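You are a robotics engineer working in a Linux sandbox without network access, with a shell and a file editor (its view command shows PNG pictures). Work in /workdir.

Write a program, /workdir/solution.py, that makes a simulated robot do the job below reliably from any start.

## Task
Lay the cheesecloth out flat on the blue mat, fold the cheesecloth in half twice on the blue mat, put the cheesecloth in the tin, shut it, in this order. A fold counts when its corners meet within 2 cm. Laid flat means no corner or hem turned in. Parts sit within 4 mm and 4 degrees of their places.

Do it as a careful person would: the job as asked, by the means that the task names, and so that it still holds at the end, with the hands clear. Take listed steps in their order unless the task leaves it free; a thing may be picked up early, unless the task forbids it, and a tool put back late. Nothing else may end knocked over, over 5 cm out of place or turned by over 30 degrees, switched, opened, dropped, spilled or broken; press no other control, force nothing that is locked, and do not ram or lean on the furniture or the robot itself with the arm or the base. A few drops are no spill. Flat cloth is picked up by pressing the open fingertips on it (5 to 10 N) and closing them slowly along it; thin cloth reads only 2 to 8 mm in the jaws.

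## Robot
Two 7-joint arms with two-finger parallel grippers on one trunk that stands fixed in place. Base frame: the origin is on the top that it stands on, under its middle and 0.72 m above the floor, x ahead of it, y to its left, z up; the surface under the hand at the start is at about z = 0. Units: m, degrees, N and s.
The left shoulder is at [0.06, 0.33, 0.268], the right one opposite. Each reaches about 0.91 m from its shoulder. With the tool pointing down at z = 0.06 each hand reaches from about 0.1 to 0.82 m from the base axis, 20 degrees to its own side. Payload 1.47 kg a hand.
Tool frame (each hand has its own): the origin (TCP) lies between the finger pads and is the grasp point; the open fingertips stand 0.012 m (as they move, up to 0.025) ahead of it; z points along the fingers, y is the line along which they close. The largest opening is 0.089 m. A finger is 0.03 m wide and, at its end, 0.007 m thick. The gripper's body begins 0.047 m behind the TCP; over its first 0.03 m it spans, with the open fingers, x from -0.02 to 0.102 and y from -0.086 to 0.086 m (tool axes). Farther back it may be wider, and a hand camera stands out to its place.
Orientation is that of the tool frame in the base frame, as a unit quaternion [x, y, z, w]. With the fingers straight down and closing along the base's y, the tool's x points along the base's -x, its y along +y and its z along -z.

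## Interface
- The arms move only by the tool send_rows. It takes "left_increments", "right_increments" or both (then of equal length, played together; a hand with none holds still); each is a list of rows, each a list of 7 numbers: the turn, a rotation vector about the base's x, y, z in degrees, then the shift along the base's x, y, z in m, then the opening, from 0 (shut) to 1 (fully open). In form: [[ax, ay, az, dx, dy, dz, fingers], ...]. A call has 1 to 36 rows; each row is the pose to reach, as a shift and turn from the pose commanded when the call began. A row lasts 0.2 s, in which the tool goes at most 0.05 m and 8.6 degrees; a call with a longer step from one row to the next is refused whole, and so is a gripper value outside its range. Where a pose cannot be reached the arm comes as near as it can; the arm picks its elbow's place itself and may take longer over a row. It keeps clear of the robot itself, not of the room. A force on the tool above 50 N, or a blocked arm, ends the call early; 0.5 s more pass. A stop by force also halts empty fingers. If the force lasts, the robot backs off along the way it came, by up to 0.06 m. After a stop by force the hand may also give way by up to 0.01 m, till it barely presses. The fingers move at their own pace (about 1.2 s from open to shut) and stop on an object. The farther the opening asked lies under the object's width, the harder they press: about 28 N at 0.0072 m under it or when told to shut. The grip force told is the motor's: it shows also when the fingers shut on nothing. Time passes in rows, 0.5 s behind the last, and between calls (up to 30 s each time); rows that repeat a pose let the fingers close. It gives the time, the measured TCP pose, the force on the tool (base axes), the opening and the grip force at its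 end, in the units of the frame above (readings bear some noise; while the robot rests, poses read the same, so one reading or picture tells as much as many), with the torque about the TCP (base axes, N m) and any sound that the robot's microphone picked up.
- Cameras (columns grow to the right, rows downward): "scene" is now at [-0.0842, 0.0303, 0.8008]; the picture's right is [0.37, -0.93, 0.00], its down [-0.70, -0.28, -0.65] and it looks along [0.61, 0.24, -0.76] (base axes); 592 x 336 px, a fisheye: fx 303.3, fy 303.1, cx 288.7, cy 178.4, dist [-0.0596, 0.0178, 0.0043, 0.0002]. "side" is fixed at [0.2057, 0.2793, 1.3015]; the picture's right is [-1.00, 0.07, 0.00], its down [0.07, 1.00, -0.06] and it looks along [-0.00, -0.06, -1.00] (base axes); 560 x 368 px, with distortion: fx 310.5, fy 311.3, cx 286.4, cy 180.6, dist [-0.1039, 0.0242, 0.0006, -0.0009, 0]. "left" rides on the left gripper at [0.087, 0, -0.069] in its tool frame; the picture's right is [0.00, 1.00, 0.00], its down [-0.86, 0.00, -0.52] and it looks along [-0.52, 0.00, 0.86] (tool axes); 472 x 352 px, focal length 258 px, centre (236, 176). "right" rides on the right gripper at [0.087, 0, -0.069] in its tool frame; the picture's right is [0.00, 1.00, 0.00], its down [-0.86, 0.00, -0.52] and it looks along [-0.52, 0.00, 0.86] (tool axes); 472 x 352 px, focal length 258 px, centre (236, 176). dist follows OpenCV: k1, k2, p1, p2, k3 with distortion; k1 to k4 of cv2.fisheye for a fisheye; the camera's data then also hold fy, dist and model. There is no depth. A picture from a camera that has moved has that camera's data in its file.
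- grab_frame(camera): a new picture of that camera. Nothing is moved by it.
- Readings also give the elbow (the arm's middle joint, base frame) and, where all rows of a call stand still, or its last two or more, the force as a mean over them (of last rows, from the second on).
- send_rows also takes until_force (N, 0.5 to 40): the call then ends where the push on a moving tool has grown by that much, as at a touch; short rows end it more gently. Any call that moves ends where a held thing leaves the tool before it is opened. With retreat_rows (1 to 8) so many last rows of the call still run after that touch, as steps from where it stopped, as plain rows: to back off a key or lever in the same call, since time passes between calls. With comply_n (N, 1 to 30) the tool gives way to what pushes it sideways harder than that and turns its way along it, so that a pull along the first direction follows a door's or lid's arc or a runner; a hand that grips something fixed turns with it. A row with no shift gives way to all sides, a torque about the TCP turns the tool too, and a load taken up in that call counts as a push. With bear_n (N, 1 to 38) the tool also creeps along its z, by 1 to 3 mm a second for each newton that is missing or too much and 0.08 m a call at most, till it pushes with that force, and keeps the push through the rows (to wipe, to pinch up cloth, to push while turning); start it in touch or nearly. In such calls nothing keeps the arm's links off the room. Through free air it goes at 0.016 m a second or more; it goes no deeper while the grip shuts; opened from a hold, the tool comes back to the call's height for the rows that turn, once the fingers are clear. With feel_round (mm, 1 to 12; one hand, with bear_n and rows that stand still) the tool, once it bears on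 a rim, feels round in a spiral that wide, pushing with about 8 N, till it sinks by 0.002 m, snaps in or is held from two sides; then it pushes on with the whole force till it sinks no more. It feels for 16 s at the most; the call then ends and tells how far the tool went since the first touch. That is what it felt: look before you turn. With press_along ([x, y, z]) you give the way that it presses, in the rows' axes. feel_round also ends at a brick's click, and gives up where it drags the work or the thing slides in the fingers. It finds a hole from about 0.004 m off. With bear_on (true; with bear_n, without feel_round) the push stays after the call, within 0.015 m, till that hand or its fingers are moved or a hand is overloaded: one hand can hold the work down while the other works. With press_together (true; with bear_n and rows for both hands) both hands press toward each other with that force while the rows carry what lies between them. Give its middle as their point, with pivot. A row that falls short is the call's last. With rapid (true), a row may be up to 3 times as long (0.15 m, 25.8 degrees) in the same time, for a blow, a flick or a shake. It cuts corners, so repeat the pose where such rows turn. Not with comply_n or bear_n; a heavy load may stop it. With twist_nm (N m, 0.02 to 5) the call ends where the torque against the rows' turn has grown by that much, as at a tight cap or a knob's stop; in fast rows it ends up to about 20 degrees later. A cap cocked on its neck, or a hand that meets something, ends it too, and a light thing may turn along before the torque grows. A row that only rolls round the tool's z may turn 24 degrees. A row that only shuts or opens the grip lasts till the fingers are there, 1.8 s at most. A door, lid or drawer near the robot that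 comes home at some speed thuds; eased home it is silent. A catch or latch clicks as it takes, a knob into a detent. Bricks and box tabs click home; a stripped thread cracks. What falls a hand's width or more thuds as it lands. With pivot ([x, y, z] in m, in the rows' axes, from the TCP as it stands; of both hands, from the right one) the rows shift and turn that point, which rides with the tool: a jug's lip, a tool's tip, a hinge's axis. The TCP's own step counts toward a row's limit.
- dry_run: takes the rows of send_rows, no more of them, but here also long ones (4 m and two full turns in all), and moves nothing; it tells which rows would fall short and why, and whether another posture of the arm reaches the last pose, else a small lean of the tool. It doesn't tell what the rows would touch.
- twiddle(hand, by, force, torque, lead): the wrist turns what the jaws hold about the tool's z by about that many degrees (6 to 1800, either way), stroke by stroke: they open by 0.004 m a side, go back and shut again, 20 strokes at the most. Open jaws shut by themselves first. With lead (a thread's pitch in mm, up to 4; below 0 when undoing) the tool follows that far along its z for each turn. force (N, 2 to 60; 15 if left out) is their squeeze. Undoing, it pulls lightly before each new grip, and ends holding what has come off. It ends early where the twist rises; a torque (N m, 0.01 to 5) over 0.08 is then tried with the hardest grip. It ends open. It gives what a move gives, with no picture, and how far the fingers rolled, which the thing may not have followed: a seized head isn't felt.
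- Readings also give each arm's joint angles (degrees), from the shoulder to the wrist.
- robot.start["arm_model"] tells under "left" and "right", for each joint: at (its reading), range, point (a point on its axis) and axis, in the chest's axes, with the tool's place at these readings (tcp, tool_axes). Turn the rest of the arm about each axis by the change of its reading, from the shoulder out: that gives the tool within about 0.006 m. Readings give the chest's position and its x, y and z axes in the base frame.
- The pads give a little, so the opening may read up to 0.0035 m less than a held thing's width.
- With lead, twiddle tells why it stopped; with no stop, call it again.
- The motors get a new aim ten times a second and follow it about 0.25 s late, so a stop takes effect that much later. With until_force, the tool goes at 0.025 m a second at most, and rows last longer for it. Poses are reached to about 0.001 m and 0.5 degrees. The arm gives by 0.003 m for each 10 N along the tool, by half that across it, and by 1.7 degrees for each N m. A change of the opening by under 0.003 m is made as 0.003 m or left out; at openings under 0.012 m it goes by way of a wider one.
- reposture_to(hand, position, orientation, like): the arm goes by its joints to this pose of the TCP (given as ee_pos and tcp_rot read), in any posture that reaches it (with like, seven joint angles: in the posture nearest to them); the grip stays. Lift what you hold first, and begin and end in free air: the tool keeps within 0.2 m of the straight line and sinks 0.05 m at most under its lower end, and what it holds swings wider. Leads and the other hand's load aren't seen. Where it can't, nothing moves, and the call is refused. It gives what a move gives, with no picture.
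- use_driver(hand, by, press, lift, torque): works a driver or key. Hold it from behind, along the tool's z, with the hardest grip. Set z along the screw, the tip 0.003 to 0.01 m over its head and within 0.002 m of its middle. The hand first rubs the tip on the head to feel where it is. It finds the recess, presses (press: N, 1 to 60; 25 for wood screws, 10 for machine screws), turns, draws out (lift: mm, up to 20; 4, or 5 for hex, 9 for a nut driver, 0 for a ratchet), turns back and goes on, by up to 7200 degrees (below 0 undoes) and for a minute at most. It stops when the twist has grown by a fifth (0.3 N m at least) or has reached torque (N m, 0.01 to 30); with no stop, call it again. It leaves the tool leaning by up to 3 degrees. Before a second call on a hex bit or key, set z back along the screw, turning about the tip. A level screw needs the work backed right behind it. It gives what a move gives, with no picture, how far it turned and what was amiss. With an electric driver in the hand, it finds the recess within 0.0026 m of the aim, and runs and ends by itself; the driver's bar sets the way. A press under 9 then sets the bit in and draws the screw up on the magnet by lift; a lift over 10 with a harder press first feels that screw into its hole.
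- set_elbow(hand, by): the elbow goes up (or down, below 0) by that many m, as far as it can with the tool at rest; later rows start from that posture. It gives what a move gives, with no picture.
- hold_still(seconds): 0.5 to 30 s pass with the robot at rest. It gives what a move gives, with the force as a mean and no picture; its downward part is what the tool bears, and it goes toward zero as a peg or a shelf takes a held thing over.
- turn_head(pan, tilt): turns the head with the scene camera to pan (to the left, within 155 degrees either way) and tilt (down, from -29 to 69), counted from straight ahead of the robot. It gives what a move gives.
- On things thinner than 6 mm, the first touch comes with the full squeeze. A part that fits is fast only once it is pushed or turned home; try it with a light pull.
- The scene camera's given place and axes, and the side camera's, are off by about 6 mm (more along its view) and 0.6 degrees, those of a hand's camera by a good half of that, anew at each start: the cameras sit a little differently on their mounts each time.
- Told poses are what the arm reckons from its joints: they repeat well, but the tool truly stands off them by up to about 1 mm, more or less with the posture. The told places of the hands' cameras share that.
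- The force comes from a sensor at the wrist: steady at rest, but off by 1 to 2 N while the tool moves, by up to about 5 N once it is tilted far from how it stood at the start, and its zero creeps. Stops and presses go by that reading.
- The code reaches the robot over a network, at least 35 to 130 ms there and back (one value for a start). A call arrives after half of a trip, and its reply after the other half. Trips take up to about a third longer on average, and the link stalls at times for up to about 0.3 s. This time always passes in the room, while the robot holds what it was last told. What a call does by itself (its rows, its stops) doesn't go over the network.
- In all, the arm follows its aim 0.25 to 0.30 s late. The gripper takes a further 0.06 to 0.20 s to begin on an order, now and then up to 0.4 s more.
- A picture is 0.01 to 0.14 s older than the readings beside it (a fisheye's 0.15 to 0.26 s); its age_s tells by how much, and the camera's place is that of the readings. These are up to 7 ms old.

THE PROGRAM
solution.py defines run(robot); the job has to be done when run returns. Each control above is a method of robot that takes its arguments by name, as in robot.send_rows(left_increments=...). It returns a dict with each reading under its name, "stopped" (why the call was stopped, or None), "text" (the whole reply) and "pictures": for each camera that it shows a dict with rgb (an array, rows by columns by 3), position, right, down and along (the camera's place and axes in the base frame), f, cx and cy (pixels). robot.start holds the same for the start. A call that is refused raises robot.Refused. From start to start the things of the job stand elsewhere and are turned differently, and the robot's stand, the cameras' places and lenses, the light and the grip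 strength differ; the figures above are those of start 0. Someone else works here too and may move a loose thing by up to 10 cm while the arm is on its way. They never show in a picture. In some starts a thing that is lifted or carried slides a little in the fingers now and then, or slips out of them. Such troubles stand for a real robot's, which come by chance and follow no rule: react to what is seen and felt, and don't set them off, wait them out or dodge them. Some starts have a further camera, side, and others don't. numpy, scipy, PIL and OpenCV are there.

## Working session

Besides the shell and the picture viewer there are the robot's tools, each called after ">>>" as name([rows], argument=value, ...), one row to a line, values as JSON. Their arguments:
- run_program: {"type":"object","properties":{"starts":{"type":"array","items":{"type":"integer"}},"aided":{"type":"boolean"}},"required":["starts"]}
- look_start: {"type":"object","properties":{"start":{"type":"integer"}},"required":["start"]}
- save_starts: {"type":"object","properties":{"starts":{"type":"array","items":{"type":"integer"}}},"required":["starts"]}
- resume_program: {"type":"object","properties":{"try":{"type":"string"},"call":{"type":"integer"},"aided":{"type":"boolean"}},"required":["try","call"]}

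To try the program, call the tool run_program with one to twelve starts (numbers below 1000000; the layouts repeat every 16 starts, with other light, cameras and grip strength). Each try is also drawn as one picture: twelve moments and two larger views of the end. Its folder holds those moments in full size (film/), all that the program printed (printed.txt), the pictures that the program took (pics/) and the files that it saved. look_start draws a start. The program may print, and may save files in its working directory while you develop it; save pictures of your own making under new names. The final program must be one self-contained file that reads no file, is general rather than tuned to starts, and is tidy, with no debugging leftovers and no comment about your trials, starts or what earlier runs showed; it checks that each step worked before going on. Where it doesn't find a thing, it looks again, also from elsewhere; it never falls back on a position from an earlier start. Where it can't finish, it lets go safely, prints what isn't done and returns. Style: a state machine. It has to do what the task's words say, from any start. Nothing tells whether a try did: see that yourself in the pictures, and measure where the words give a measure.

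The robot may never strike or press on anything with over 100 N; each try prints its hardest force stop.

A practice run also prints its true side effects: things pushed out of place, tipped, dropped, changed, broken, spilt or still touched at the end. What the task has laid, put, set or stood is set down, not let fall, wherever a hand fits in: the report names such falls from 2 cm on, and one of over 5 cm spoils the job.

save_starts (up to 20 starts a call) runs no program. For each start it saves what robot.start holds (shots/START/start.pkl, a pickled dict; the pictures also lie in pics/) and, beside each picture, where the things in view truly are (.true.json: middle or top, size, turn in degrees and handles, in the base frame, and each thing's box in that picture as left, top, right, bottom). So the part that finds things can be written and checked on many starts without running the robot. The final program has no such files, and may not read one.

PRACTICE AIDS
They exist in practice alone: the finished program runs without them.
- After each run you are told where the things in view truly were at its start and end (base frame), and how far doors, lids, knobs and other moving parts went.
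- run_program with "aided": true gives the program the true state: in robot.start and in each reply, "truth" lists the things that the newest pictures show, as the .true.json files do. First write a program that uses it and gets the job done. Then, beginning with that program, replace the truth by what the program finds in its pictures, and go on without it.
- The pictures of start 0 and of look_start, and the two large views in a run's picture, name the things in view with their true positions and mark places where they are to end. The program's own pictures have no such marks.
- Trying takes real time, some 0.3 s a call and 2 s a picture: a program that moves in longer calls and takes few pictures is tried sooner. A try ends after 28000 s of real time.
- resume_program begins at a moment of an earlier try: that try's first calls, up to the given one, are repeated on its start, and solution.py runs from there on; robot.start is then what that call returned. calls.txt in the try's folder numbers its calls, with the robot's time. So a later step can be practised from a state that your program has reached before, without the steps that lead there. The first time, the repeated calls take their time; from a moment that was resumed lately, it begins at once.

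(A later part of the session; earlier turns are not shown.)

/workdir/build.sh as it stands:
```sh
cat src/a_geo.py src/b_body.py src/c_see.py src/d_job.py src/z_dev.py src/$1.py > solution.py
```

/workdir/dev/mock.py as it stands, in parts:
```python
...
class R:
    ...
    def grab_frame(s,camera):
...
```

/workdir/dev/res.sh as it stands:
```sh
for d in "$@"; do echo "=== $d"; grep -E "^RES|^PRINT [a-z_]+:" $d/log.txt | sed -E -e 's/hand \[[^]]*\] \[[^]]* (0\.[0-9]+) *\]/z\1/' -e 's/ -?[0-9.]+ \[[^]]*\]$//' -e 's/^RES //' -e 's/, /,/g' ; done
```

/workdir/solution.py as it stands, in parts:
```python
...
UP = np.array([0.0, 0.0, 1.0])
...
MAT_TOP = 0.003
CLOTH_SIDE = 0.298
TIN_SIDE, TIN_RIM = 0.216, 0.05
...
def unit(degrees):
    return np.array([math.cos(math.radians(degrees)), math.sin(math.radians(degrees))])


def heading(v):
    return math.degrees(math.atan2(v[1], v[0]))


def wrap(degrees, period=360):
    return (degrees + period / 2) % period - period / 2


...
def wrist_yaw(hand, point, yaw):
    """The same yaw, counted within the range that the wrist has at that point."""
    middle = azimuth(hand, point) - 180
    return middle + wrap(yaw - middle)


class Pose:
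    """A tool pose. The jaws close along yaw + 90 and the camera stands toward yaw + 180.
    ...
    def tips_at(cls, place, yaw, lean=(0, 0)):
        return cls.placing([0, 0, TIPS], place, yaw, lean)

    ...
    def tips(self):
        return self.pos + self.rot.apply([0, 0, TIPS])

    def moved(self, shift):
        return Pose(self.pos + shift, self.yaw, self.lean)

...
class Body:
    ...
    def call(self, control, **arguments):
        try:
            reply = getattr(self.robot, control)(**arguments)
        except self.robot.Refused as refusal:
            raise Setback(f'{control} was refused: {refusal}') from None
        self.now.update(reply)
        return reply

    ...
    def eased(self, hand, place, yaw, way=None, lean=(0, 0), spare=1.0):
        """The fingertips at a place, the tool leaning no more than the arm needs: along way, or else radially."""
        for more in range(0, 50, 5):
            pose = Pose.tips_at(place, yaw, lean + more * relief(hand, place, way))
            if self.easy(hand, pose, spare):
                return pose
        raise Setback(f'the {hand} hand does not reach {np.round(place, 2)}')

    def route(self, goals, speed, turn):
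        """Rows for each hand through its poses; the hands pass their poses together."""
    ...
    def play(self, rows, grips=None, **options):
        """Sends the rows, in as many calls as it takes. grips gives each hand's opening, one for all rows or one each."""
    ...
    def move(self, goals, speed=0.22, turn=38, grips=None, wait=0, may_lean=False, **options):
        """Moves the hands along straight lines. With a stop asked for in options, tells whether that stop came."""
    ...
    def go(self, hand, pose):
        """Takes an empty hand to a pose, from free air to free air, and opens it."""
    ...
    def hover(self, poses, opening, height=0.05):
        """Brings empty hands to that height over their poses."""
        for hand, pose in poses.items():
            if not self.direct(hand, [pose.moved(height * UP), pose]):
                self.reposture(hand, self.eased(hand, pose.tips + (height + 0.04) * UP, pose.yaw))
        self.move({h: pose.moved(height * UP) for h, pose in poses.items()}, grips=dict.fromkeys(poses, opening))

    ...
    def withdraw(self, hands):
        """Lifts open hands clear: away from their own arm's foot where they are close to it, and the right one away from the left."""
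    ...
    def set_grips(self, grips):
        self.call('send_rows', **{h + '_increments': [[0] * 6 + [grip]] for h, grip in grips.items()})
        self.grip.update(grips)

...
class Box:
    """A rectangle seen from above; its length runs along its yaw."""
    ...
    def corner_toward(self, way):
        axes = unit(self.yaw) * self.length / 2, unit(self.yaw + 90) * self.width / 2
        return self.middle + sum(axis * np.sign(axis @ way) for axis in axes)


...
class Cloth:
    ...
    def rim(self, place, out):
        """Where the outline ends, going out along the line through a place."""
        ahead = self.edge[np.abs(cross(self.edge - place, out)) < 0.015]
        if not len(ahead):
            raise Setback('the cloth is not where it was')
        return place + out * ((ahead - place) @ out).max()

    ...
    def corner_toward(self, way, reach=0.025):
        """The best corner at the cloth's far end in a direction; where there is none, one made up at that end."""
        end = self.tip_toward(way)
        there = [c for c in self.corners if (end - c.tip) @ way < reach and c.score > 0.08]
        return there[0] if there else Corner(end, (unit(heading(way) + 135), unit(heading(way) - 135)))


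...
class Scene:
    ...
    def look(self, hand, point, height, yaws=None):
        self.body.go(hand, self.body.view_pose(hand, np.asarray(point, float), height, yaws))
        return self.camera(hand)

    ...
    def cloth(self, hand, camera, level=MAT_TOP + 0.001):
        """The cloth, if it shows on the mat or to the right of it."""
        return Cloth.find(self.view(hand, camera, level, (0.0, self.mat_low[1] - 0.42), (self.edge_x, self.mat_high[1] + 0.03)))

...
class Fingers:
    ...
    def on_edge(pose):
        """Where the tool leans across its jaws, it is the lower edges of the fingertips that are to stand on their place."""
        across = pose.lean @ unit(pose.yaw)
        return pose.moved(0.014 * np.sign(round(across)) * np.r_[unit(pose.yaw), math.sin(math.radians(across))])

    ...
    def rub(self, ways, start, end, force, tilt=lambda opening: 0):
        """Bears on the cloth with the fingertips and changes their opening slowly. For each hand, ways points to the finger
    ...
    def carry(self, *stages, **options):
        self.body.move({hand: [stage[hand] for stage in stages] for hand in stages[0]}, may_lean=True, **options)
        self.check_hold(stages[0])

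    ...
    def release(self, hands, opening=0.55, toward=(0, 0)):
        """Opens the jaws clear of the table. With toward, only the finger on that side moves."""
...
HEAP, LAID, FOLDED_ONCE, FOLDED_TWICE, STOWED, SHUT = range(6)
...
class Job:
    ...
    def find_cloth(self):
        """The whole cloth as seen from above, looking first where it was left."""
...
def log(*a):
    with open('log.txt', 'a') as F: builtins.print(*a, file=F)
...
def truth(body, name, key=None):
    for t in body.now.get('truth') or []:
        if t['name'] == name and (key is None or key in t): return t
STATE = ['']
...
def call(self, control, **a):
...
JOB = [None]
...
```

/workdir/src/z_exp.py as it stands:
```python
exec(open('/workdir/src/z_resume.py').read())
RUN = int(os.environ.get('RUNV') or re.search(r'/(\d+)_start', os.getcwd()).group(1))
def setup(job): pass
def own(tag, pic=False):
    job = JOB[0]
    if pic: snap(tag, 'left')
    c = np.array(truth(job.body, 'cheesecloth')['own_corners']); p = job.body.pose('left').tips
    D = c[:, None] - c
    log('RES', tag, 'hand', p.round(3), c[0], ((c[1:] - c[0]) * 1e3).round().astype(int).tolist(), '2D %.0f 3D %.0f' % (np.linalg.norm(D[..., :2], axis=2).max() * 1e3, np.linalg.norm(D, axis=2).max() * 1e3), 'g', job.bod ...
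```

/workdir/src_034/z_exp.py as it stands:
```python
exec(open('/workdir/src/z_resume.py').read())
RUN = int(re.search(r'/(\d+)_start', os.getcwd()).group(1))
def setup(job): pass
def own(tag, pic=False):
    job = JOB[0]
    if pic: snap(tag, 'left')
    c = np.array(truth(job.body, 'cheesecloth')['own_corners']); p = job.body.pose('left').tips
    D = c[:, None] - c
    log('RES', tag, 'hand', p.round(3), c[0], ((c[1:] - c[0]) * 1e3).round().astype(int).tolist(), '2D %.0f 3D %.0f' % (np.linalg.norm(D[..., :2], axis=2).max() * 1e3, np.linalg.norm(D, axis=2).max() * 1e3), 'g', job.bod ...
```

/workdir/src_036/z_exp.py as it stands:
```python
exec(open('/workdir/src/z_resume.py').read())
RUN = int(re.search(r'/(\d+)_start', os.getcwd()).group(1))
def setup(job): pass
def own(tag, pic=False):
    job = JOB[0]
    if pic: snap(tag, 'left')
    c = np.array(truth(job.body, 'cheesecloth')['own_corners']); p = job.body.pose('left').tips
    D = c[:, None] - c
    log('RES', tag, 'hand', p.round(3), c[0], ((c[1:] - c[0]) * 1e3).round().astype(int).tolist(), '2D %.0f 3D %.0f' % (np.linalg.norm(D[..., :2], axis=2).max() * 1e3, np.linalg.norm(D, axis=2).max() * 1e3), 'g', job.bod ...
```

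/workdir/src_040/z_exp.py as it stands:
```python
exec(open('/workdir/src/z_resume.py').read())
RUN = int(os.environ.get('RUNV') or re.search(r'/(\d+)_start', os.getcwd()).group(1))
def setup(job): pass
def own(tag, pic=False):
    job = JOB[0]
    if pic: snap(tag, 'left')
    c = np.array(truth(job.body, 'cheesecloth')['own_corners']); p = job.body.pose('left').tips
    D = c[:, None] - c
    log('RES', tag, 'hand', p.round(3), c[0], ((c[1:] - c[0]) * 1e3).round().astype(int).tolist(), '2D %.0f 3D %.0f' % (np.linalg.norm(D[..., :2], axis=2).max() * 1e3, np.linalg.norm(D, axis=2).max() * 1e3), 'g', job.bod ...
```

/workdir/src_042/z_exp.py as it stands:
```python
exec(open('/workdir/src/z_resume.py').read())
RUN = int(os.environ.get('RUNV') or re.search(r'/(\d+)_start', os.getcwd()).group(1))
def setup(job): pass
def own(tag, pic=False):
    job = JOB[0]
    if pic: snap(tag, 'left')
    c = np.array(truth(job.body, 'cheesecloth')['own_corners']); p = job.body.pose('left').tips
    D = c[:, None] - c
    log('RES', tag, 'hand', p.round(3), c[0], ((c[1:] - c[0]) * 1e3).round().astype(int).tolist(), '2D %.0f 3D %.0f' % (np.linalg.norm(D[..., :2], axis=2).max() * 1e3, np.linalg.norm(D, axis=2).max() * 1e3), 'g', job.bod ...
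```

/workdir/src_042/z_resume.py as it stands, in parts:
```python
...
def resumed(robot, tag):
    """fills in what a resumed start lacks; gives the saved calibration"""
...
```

```bash
cd /workdir; cat > src/x20.py <<'EOF'
exec(open('/workdir/src/z_exp.py').read())
def shot(tag):
    b = JOB[0].body; r = b.robot.grab_frame(camera='scene'); cv2.imwrite(f's_{tag}.png', r['pictures']['scene']['rgb'][..., ::-1])
def into_tin(self, out, take, lean, letgo):
    body, fingers, scene = self.body, self.fingers, self.scene
    here = body.pose('left'); drop = CLOTH_SIDE / math.sqrt(2) + 0.005 - take
    def over_tin(offset, z, lean):
        diagonal, yaw = unit(self.tin.yaw + 45), here.yaw + wrap(self.tin.yaw + 45 - heading(out))
        return {'left': body.eased('left', [*(self.tin.middle + diagonal * offset), z], yaw, lean=-lean * diagonal, spare=0.4)}
    end, diagonal = 0.095 - take, unit(self.tin.yaw + 45)
    fingers.carry(over_tin(-0.095, drop + 0.08, lean), speed=0.12, wait=3); own('over', True); shot('over')
    fingers.carry(*(over_tin(offset, z, lean) for offset, z in ((-0.095, drop + 0.025), (-0.06, drop - 0.025), (end - 0.047, 0.075), (end - 0.012, 0.04), (end, 0.014))), speed=0.08); own('land')
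    letgo(diagonal); own('freed', True)
    body.withdraw(['left']); scene.look('left', self.tin.middle, 0.3); own('end')
def astride(self, d):
    body, fingers, scene, box = self.body, self.fingers, self.scene, self.cloth.box()
    out = unit(wrap(box.yaw, 90) + 45); tip = box.corner_toward(out)
    yaw = wrist_yaw('left', tip, heading(out) + 180)
    pose = Pose.tips_at([*(tip - out * d), MAT_TOP + 0.008], yaw)
    body.hover({'left': pose}, 1.0); own('hover', True)
    body.move({'left': pose}, speed=0.1)
    fingers.rub({'left': np.zeros(2)}, 1.0, 0.5, 10); own('half', True)
    fingers.rub({'left': np.zeros(2)}, 0.5, 0.0, 10); own('shut', True); shot('shut')
    here = body.pose('left')
    fingers.carry({'left': here.moved([*(-0.005 * out), 0.02])}, {'left': here.moved([*(-0.04 * out), 0.055])}, speed=0.1); own('peek', True)
    fingers.carry({'left': body.eased('left', [*(here.tips[:2] - out * 0.1), 0.245], here.yaw)}, speed=0.1); own('lifted'); shot('lifted')
    into_tin(self, out, d + 0.015, 10, lambda diagonal: fingers.release(['left'], 0.8))
def pushed(self, L):
    body, fingers, scene, box = self.body, self.fingers, self.scene, self.cloth.box()
    ahead = unit(wrap(box.yaw, 90)); near = self.cloth.rim(box.middle, -ahead); far = self.cloth.rim(box.middle, ahead)
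    pose = Pose.tips_at([*(near - ahead * 0.022), MAT_TOP + 0.012], -180 + heading(ahead))
    body.hover({'left': pose}, 1.0); body.move({'left': pose}, speed=0.1)
    here = body.pose('left'); by = scene.edge_x + 0.035 - far[0] + 0.007
    body.play({'left': [here] * 3}, bear_n=6)
    for k in range(2):
        here = body.pose('left')
        body.play(body.route({'left': here.moved([by / 2, 0, 0])}, 0.04, 38), bear_n=6); own('push', True)
    body.withdraw(['left']); scene.look('left', box.middle + [by, 0], 0.28, [-180]); own('pushed'); shot('pushed')
    c = np.array(truth(body, 'cheesecloth')['own_corners']); tip = c[0]
    if tip[0] < scene.edge_x + 0.02: return
    out = unit(45); yaw = wrist_yaw('left', tip, -225)
    def at(inward, z): return Pose.tips_at([*(tip[:2] - out * inward), z], yaw, -out * L)
    body.go('left', at(-0.03, 0.12))
    body.move({'left': [at(-0.03, 0.0), at(0.022, -0.002)]}, grips={'left': 0.6}, speed=0.1); own('ready', True); shot('ready')
    fingers.rub
    body.play({'left': [at(0.022, -0.002 + 0.002 * k) for k in range(6)]}, {'left': np.array([0.45, 0.3, 0.15, 0, 0, 0])}); body.set_grips({'left': 0.0}); own('shut', True); shot('shut')
    fingers.carry({'left': at(0.03, 0.05)}, {'left': body.eased('left', [*(tip[:2] - out * 0.12), 0.245], yaw, lean=-25 * out)}, speed=0.1); own('lifted'); shot('lifted')
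    into_tin(self, out, 0.025, 25, lambda diagonal: fingers.release(['left'], 0.45, diagonal))
def _run(robot):
    job = self = resumed(robot, '035'); job.stage = FOLDED_TWICE; STATE[0] = 'x'
    job.body.call('turn_head', pan=35, tilt=50)
    V = 'BA'[RUN % 2]; log('RES', V)
    try:
        self.tin = Box(np.array([0.402, 0.59]), 0, TIN_SIDE, TIN_SIDE)
        job.cloth = job.find_cloth(); own('packet')
        astride(job, 0.024) if V == 'B' else pushed(job, 60)
    finally:
        os.system('sh /workdir/dev/res.sh . | cut -c1-130 >> printed.txt')
EOF
sh build.sh x20; python3 -c "import ast;ast.parse(open('solution.py').read())"
```

```text
(no output)
```

>>> resume_program(try="035_start165", call=106, aided=true)

```text
start 165: the program ran to its end; ended at 277 s after 25 calls; force stops 0; side effects: none; picture: runs/044_start165/film.png
truly, at the start (base frame, m): cheesecloth middle [0.374, -0.121, 0.015], its own corners [[0.289, -0.143, 0.009], [0.271, -0.061, 0.001], [0.341, -0.014, 0.001], [0.516, -0.134, 0.012]], 34% lying open; blue mat top [0.325, 0.25, 0.003], turned 90.0 degrees; tin top [0.402, 0.59, 0.004], turned 90.0 degrees; tin lid middle [0.088, 0.622, 0.02], turned 164.0 degrees
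truly, at the end (base frame, m): cheesecloth middle [0.382, 0.575, 0.008], its own corners [[0.451, 0.646, 0.005], [0.449, 0.651, 0.005], [0.444, 0.642, 0.026], [0.443, 0.634, 0.027]], 26% lying open; blue mat top [0.325, 0.25, 0.003], turned 90.0 degrees; tin top [0.402, 0.59, 0.004], turned 90.0 degrees; tin lid middle [0.088, 0.622, 0.02], turned 164.0 degrees; tin middle [0.402, 0.59, 0.025], turned 90.0 degrees
['x'] 1041
ket z0.004 [[5,-1,1],[5,-5,10],[-4,-7,13]] 2D 11 3D 16 g 0.0887 0.0887
hover z0.004 [[5,-1,1],[5,-5,10],[-4,-7,13]] 2D 11 3D 16 g 0.0887 0.0887
half z0.007 [[0,2,10],[-4,-13,26],[-11,-12,26]] 2D 18 3D 31 g 0.044 0.0887
shut z0.006 [[2,4,6],[-8,-5,39],[-16,-27,38]] 2D 36 3D 49 g 0.0053 0.0887
peek z0.057 [[2,4,7],[-7,-5,40],[-13,-28,37]] 2D 35 3D 48 g 0.0053 0.0887
lifted z0.247 [[3,4,7],[-4,-7,40],[-10,-32,30]] 2D 38 3D 45 g 0.0053 0.0887
over z0.258 [[3,4,6],[-3,-1,40],[-9,-29,33]] 2D 35 3D 45 g 0.0053 0.0887
land z0.015 [[3,5,6],[-2,-2,41],[-8,-27,34]] 2D 34 3D 44 g 0.0053 0.0887
freed z0.005 [[-2,5,0],[-7,-4,21],[-8,-12,22]] 2D 18 3D 28 g 0.0707 0.0887
end z0.005 [[-2,5,0],[-7,-4,21],[-8,-12,22]] 2D 18 3D 28 g 0.0887 0.0887
```

>>> resume_program(try="035_start165", call=106, aided=true)

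```text
start 165: the program ran to its end; ended at 241 s after 4 calls; force stops 0; side effects: none; picture: runs/045_start165/film.png
truly, at the start (base frame, m): cheesecloth middle [0.374, -0.121, 0.015], its own corners [[0.289, -0.143, 0.009], [0.271, -0.061, 0.001], [0.341, -0.014, 0.001], [0.516, -0.134, 0.012]], 34% lying open; blue mat top [0.325, 0.25, 0.003], turned 90.0 degrees; tin top [0.402, 0.59, 0.004], turned 90.0 degrees; tin lid middle [0.088, 0.622, 0.02], turned 164.0 degrees
truly, at the end (base frame, m): cheesecloth middle [0.394, 0.3, 0.007], its own corners [[0.46, 0.373, 0.004], [0.465, 0.372, 0.005], [0.465, 0.368, 0.014], [0.456, 0.366, 0.017]], 27% lying open; blue mat top [0.325, 0.25, 0.003], turned 90.0 degrees; tin top [0.402, 0.59, 0.004], turned 90.0 degrees; tin lid middle [0.088, 0.622, 0.02], turned 164.0 degrees; tin middle [0.402, 0.59, 0.025], turned 90.0 degrees
: pose.moved(height * UP) for h, pose in poses.items()}, grips=dict.fromkeys(poses, opening))
    ~~~~~~~~~^^^^^^^^^^^^^^^^^^^^^^^^^^^^^^^^^^^^^^^^^^^^^^^^^^^^^^^^^^^^^^^^^^^^^^^^^^^^^^^^^^^^^^^^^^^^^^^^
  File "solution.py", line 280, in move
    raise Setback(f'the {hand} arm cannot go straight to {poses[-1].pos.round(2)}')
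<run_path>.Setback: the left arm cannot go straight to [0.29 0.3  0.09]

['x'] 8
```

```bash
cd /workdir; cat dev/mont.py; ls runs/044_start165 runs/044_start165/pics; nproc; uptime
```

```text
import sys, glob, pickle
from PIL import Image, ImageDraw
def mont(files, out, cols=3, scale=1.0):
    ims=[]
    for f in files:
        if f.endswith('.pkl'): im=Image.fromarray(pickle.load(open(f,'rb'))[0]['rgb'])
        else: im=Image.open(f).convert('RGB')
        if scale!=1: im=im.resize((int(im.width*scale),int(im.height*scale)),Image.LANCZOS)
        ImageDraw.Draw(im).text((3,3),'/'.join(f.split('/')[-3:]).replace('runs/','').replace('pics/',''),fill=(255,0,0)); ims.append(im)
    w=max(i.width for i in ims); h=max(i.height for i in ims)
    cols=min(cols,len(ims))
    W=Image.new('RGB',(w*cols,h*((len(ims)+cols-1)//cols)))
    for i,im in enumerate(ims): W.paste(im,((i%cols)*w,(i//cols)*h))
    W.save(out)
if __name__=='__main__':
    mont(sys.argv[4:], sys.argv[1], int(sys.argv[2]), float(sys.argv[3]))
runs/044_start165:
calls.txt
film
film.png
log.txt
moves.txt
p001_x_left.pkl
p002_hover_left.pkl
p003_half_left.pkl
p004_shut_left.pkl
p005_peek_left.pkl
p006_over_left.pkl
p007_freed_left.pkl
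p008_x_left.pkl
pics
printed.txt
s_lifted.png
s_over.png
s_shut.png
solution.py

runs/044_start165/pics:
134_left.json
134_left.png
137_left.json
137_left.png
140_left.json
140_left.png
143_left.json
143_left.png
146_left.json
146_left.png
147_scene.json
147_scene.png
149_left.json
149_left.png
151_scene.json
151_scene.png
153_left.json
153_left.png
154_scene.json
154_scene.png
157_left.json
157_left.png
161_left.json
161_left.png
2
 06:55:52 up 15:45,  0 users,  load average: 0.08, 0.05, 0.01
```

```bash
cd /workdir; python3 dev/mont.py pics/m.png 4 0.9 runs/044_start165/p00[2-8]*.pkl runs/044_start165/s_lifted.png
```

```text
(no output)
```

View /workdir/pics/m.png

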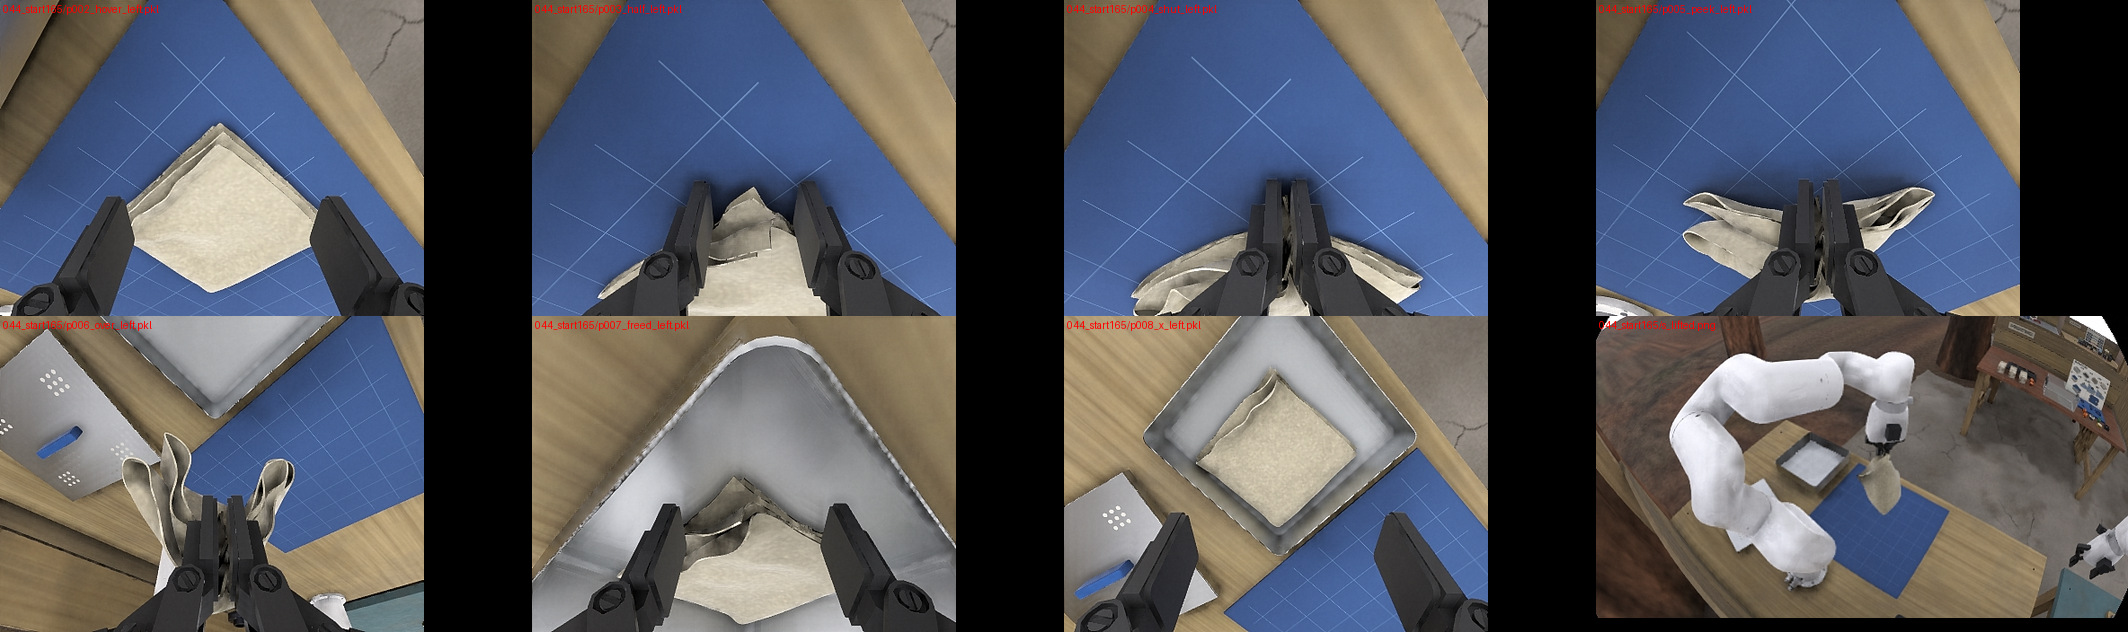

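```bash
cd /workdir; python3 - <<'EOF'
s=open('src/x20.py').read()
s=s.replace("""    pose = Pose.tips_at([*(near - ahead * 0.022), MAT_TOP + 0.012], -180 + heading(ahead))
""","""    pose = fingers.on_edge(body.eased('left', [*(near - ahead * 0.012), MAT_TOP + 0.012], -180 + heading(ahead), ahead, spare=0.3))
""")
s=s.replace("""    body.withdraw(['left']); scene.look('left', self.tin.middle, 0.3); own('end')""","""    yaw = wrist_yaw('left', self.tin.middle, self.tin.yaw - 225)
    body.move({'left': body.pose('left').moved(0.045 * UP)})
    pose = body.eased('left', [*(self.tin.middle + diagonal * 0.04), 0.013], yaw, lean=3 * diagonal, spare=0.4)
    body.move({'left': pose.moved(0.045 * UP)}, grips={'left': 0.0}, wait=2); body.move({'left': pose}, speed=0.05)
    fingers.rub({'left': -diagonal}, 0.0, 0.55, 10, lambda opening: np.interp(opening, [0.45, 0.55], [0, 6])); own('stroked')
    body.move({'left': body.pose('left').moved(0.03 * UP)}); own('smoothed', True)
    pose = body.eased('left', [*(self.tin.middle + diagonal * 0.078), 0.012], yaw, spare=0.4)
    body.move({'left': pose.moved(0.035 * UP).moved([*(-0.02 * diagonal), 0])}, grips={'left': 0.1}, wait=2); body.move({'left': pose}, speed=0.05)
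    body.play({'left': [pose] * 12}, bear_n=36); own('pressed')
    body.withdraw(['left']); scene.look('left', self.tin.middle, 0.3); own('end')""")
s=s.replace("V = 'BA'[RUN % 2]","V = 'CAB'[RUN % 3]").replace("astride(job, 0.024) if V == 'B' else pushed(job, 60)","pushed(job, 60) if V == 'A' else astride(job, 0.024 if V == 'B' else 0.012)")
open('src/x20.py','w').write(s)
EOF
sh build.sh x20; python3 -c "import ast;ast.parse(open('solution.py').read())"
```

```text
(no output)
```

>>> resume_program(try="035_start165", call=106, aided=true)

```text
start 165: the program ran to its end; ended at 250 s after 14 calls; force stops 0; side effects: none; picture: runs/046_start165/film.png
truly, at the start (base frame, m): cheesecloth middle [0.374, -0.121, 0.015], its own corners [[0.289, -0.143, 0.009], [0.271, -0.061, 0.001], [0.341, -0.014, 0.001], [0.516, -0.134, 0.012]], 34% lying open; blue mat top [0.325, 0.25, 0.003], turned 90.0 degrees; tin top [0.402, 0.59, 0.004], turned 90.0 degrees; tin lid middle [0.088, 0.622, 0.02], turned 164.0 degrees
truly, at the end (base frame, m): cheesecloth middle [0.491, 0.298, 0.006], its own corners [[0.557, 0.37, 0.0], [0.562, 0.368, 0.001], [0.563, 0.365, 0.01], [0.565, 0.354, 0.013]], 27% lying open; blue mat top [0.325, 0.25, 0.003], turned 90.0 degrees; tin top [0.402, 0.59, 0.004], turned 90.0 degrees; tin lid middle [0.088, 0.622, 0.02], turned 164.0 degrees; tin middle [0.402, 0.59, 0.025], turned 90.0 degrees
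['x'] 48
acket z0.004 [[5,-1,1],[5,-5,10],[-4,-7,13]] 2D 11 3D 16 g 0.0887 0.0887
push z0.004 [[5,-2,1],[5,-6,11],[7,-16,13]] 2D 17 3D 22 g 0.0887 0.0887
push hand [ 0.425  0.297 -0.006] [0.557 0.37  0.   ] [[5,-2,1],[6,-5,11],[8,-16,13]] 2D 18 3D 22 g 0.0887 0.0887
pushed hand [0.489 0.297 0.167] [0.557 0.37  0.   ] [[5,-2,1],[6,-5,10],[8,-16,13]] 2D 18 3D 22 g 0.0887 0.0887
```

>>> resume_program(try="035_start165", call=106, aided=true)

```text
start 165: the program ran to its end; ended at 287 s after 31 calls; force stops 0; side effects: none; picture: runs/047_start165/film.png
truly, at the start (base frame, m): cheesecloth middle [0.374, -0.121, 0.015], its own corners [[0.289, -0.143, 0.009], [0.271, -0.061, 0.001], [0.341, -0.014, 0.001], [0.516, -0.134, 0.012]], 34% lying open; blue mat top [0.325, 0.25, 0.003], turned 90.0 degrees; tin top [0.402, 0.59, 0.004], turned 90.0 degrees; tin lid middle [0.088, 0.622, 0.02], turned 164.0 degrees
truly, at the end (base frame, m): cheesecloth middle [0.393, 0.582, 0.008], its own corners [[0.464, 0.652, 0.005], [0.46, 0.656, 0.007], [0.462, 0.654, 0.013], [0.458, 0.648, 0.013]], 27% lying open; blue mat top [0.325, 0.25, 0.003], turned 90.0 degrees; tin top [0.402, 0.59, 0.004], turned 90.0 degrees; tin lid middle [0.088, 0.622, 0.02], turned 164.0 degrees; tin middle [0.402, 0.59, 0.025], turned 90.0 degrees
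.withdraw(['left']); scene.look('left', self.tin.middle, 0.3); own('end')
    ~~~~~~~~~~~~~^^^^^^^^^^
  File "solution.py", line 343, in withdraw
    self.move(goals, may_lean=True)
    ~~~~~~~~~^^^^^^^^^^^^^^^^^^^^^^
  File "solution.py", line 291, in move
    raise Setback(f'the {hand} hand fell short of {poses[-1].pos.round(2)}')
<run_path>.Setback: the left hand fell short of [0.46 0.65 0.12]

['x'] 309
 2D 11 3D 31 g 0.0053 0.0887
over z0.255 [[3,6,14],[5,8,26],[-3,0,32]] 2D 11 3D 32 g 0.0053 0.0887
land z0.012 [[4,7,13],[5,9,26],[-3,1,32]] 2D 11 3D 32 g 0.0053 0.0887
freed z0.005 [[-2,5,0],[-1,3,6],[-5,-2,8]] 2D 8 3D 11 g 0.0712 0.0887
stroked z0.005 [[-3,6,0],[-1,4,1],[-5,-2,5]] 2D 8 3D 10 g 0.05 0.0887
smoothed z0.005 [[-3,5,1],[-1,3,6],[-5,-2,7]] 2D 7 3D 9 g 0.0485 0.0887
pressed z0.004 [[-2,6,1],[-1,3,2],[-4,-2,3]] 2D 8 3D 8 g 0.0095 0.0887
```

>>> resume_program(try="035_start165", call=106, aided=true)

```text
start 165: the program ran to its end; ended at 289 s after 34 calls; force stops 0; side effects: none; picture: runs/048_start165/film.png
truly, at the start (base frame, m): cheesecloth middle [0.374, -0.121, 0.015], its own corners [[0.289, -0.143, 0.009], [0.271, -0.061, 0.001], [0.341, -0.014, 0.001], [0.516, -0.134, 0.012]], 34% lying open; blue mat top [0.325, 0.25, 0.003], turned 90.0 degrees; tin top [0.402, 0.59, 0.004], turned 90.0 degrees; tin lid middle [0.088, 0.622, 0.02], turned 164.0 degrees
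truly, at the end (base frame, m): cheesecloth middle [0.397, 0.585, 0.008], its own corners [[0.462, 0.652, 0.005], [0.463, 0.655, 0.007], [0.464, 0.651, 0.015], [0.463, 0.647, 0.018]], 26% lying open; blue mat top [0.325, 0.25, 0.003], turned 90.0 degrees; tin top [0.402, 0.59, 0.004], turned 90.0 degrees; tin lid middle [0.088, 0.622, 0.02], turned 164.0 degrees; tin middle [0.402, 0.59, 0.025], turned 90.0 degrees
['x'] 250
cket z0.004 [[5,-1,1],[5,-5,10],[-4,-7,13]] 2D 11 3D 16 g 0.0887 0.0887
hover z0.004 [[5,-1,1],[5,-5,10],[-4,-7,13]] 2D 11 3D 16 g 0.0887 0.0887
half z0.004 [[5,-1,1],[5,-5,10],[-4,-7,13]] 2D 11 3D 16 g 0.062 0.0887
shut z0.009 [[0,2,-5],[-5,-3,22],[-10,-10,25]] 2D 16 3D 34 g 0.0035 0.0887
peek z0.06 [[0,2,-5],[-4,-4,23],[-10,-10,24]] 2D 16 3D 33 g 0.0032 0.0887
lifted z0.251 [[-1,1,-6],[-3,-4,23],[-9,-12,24]] 2D 15 3D 34 g 0.0032 0.0887
over z0.274 [[0,1,-5],[-1,-1,24],[-7,-8,26]] 2D 11 3D 33 g 0.0032 0.0887
land z0.021 [[-1,1,-5],[-2,-2,23],[-8,-8,26]] 2D 11 3D 33 g 0.0032 0.0887
freed z0.009 [[-2,3,0],[0,-2,15],[-2,-7,17]] 2D 10 3D 20 g 0.0712 0.0887
stroked z0.004 [[0,3,1],[1,0,2],[0,-4,3]] 2D 7 3D 7 g 0.0508 0.0887
smoothed z0.006 [[0,3,1],[1,-2,10],[-1,-6,12]] 2D 9 3D 14 g 0.0488 0.0887
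pressed z0.004 [[-1,3,1],[1,-1,1],[-1,-5,2]] 2D 8 3D 8 g 0.0092 0.0887
end z0.005 [[1,3,2],[2,-1,10],[1,-5,13]] 2D 8 3D 14 g 0.0887 0.0887
```

```bash
cd /workdir; sh dev/res.sh runs/047_* | cut -c1-120; tail -4 runs/047_start165/moves.txt | cut -c1-420; python3 dev/mont.py pics/m.png 5 0.8 runs/047_start165/p00[3-9]*.pkl runs/048_start165/p00[4789]*.pkl runs/046_start165/p00[24]*.pkl
```

```text
=== runs/047_start165
B
packet z0.004 [[5,-1,1],[5,-5,10],[-4,-7,13]] 2D 11 3D 16 g 0.0887 0.0887
hover z0.004 [[5,-1,1],[5,-5,10],[-4,-7,13]] 2D 11 3D 16 g 0.0887 0.0887
half z0.005 [[0,3,6],[-1,2,17],[-8,-2,17]] 2D 9 3D 19 g 0.0425 0.0887
shut z0.004 [[1,5,14],[1,6,26],[-7,-3,30]] 2D 12 3D 31 g 0.0053 0.0887
peek z0.055 [[2,5,14],[2,6,27],[-6,-3,31]] 2D 12 3D 32 g 0.0053 0.0887
lifted z0.245 [[3,5,14],[4,5,27],[-4,-3,31]] 2D 11 3D 31 g 0.0053 0.0887
over z0.255 [[3,6,14],[5,8,26],[-3,0,32]] 2D 11 3D 32 g 0.0053 0.0887
land z0.012 [[4,7,13],[5,9,26],[-3,1,32]] 2D 11 3D 32 g 0.0053 0.0887
freed z0.005 [[-2,5,0],[-1,3,6],[-5,-2,8]] 2D 8 3D 11 g 0.0712 0.0887
stroked z0.005 [[-3,6,0],[-1,4,1],[-5,-2,5]] 2D 8 3D 10 g 0.05 0.0887
smoothed z0.005 [[-3,5,1],[-1,3,6],[-5,-2,7]] 2D 7 3D 9 g 0.0485 0.0887
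pressed z0.004 [[-2,6,1],[-1,3,2],[-4,-2,3]] 2D 8 3D 8 g 0.0095 0.0887
280.1 +1.4 send_rows move<into_tin<astride<_run | l [0.4437 0.6312 0.0476] -225 [-0.  0.] g9.2 J[-21, 17, -18, 124, 8, 40, -88] F[0.6, 0.1, 0.0]
281.7 +1.6 send_rows move<into_tin<astride<_run | l [0.457  0.6457 0.0123] -225 [ 0. -0.] g9.2 J[-23, 25, -16, 120, 11, 37, -92] F[0.6, 0.2, -0.3]
284.7 +3.0 send_rows into_tin<astride<_run | l [0.4642 0.6505 0.0077] -225 [1. 0.] g9.5 J[-24, 26, -15, 119, 12, 36, -92] F[-3.8, -3.3, 35.3]
286.5 +1.8 send_rows move<withdraw<into_tin<astride<_run | l [0.4569 0.645  0.0749] -225 [-1. -0.] g9.2 J[-22, 18, -17, 117, 7, 47, -88] F[0.5, 0.3, -0.1]
```

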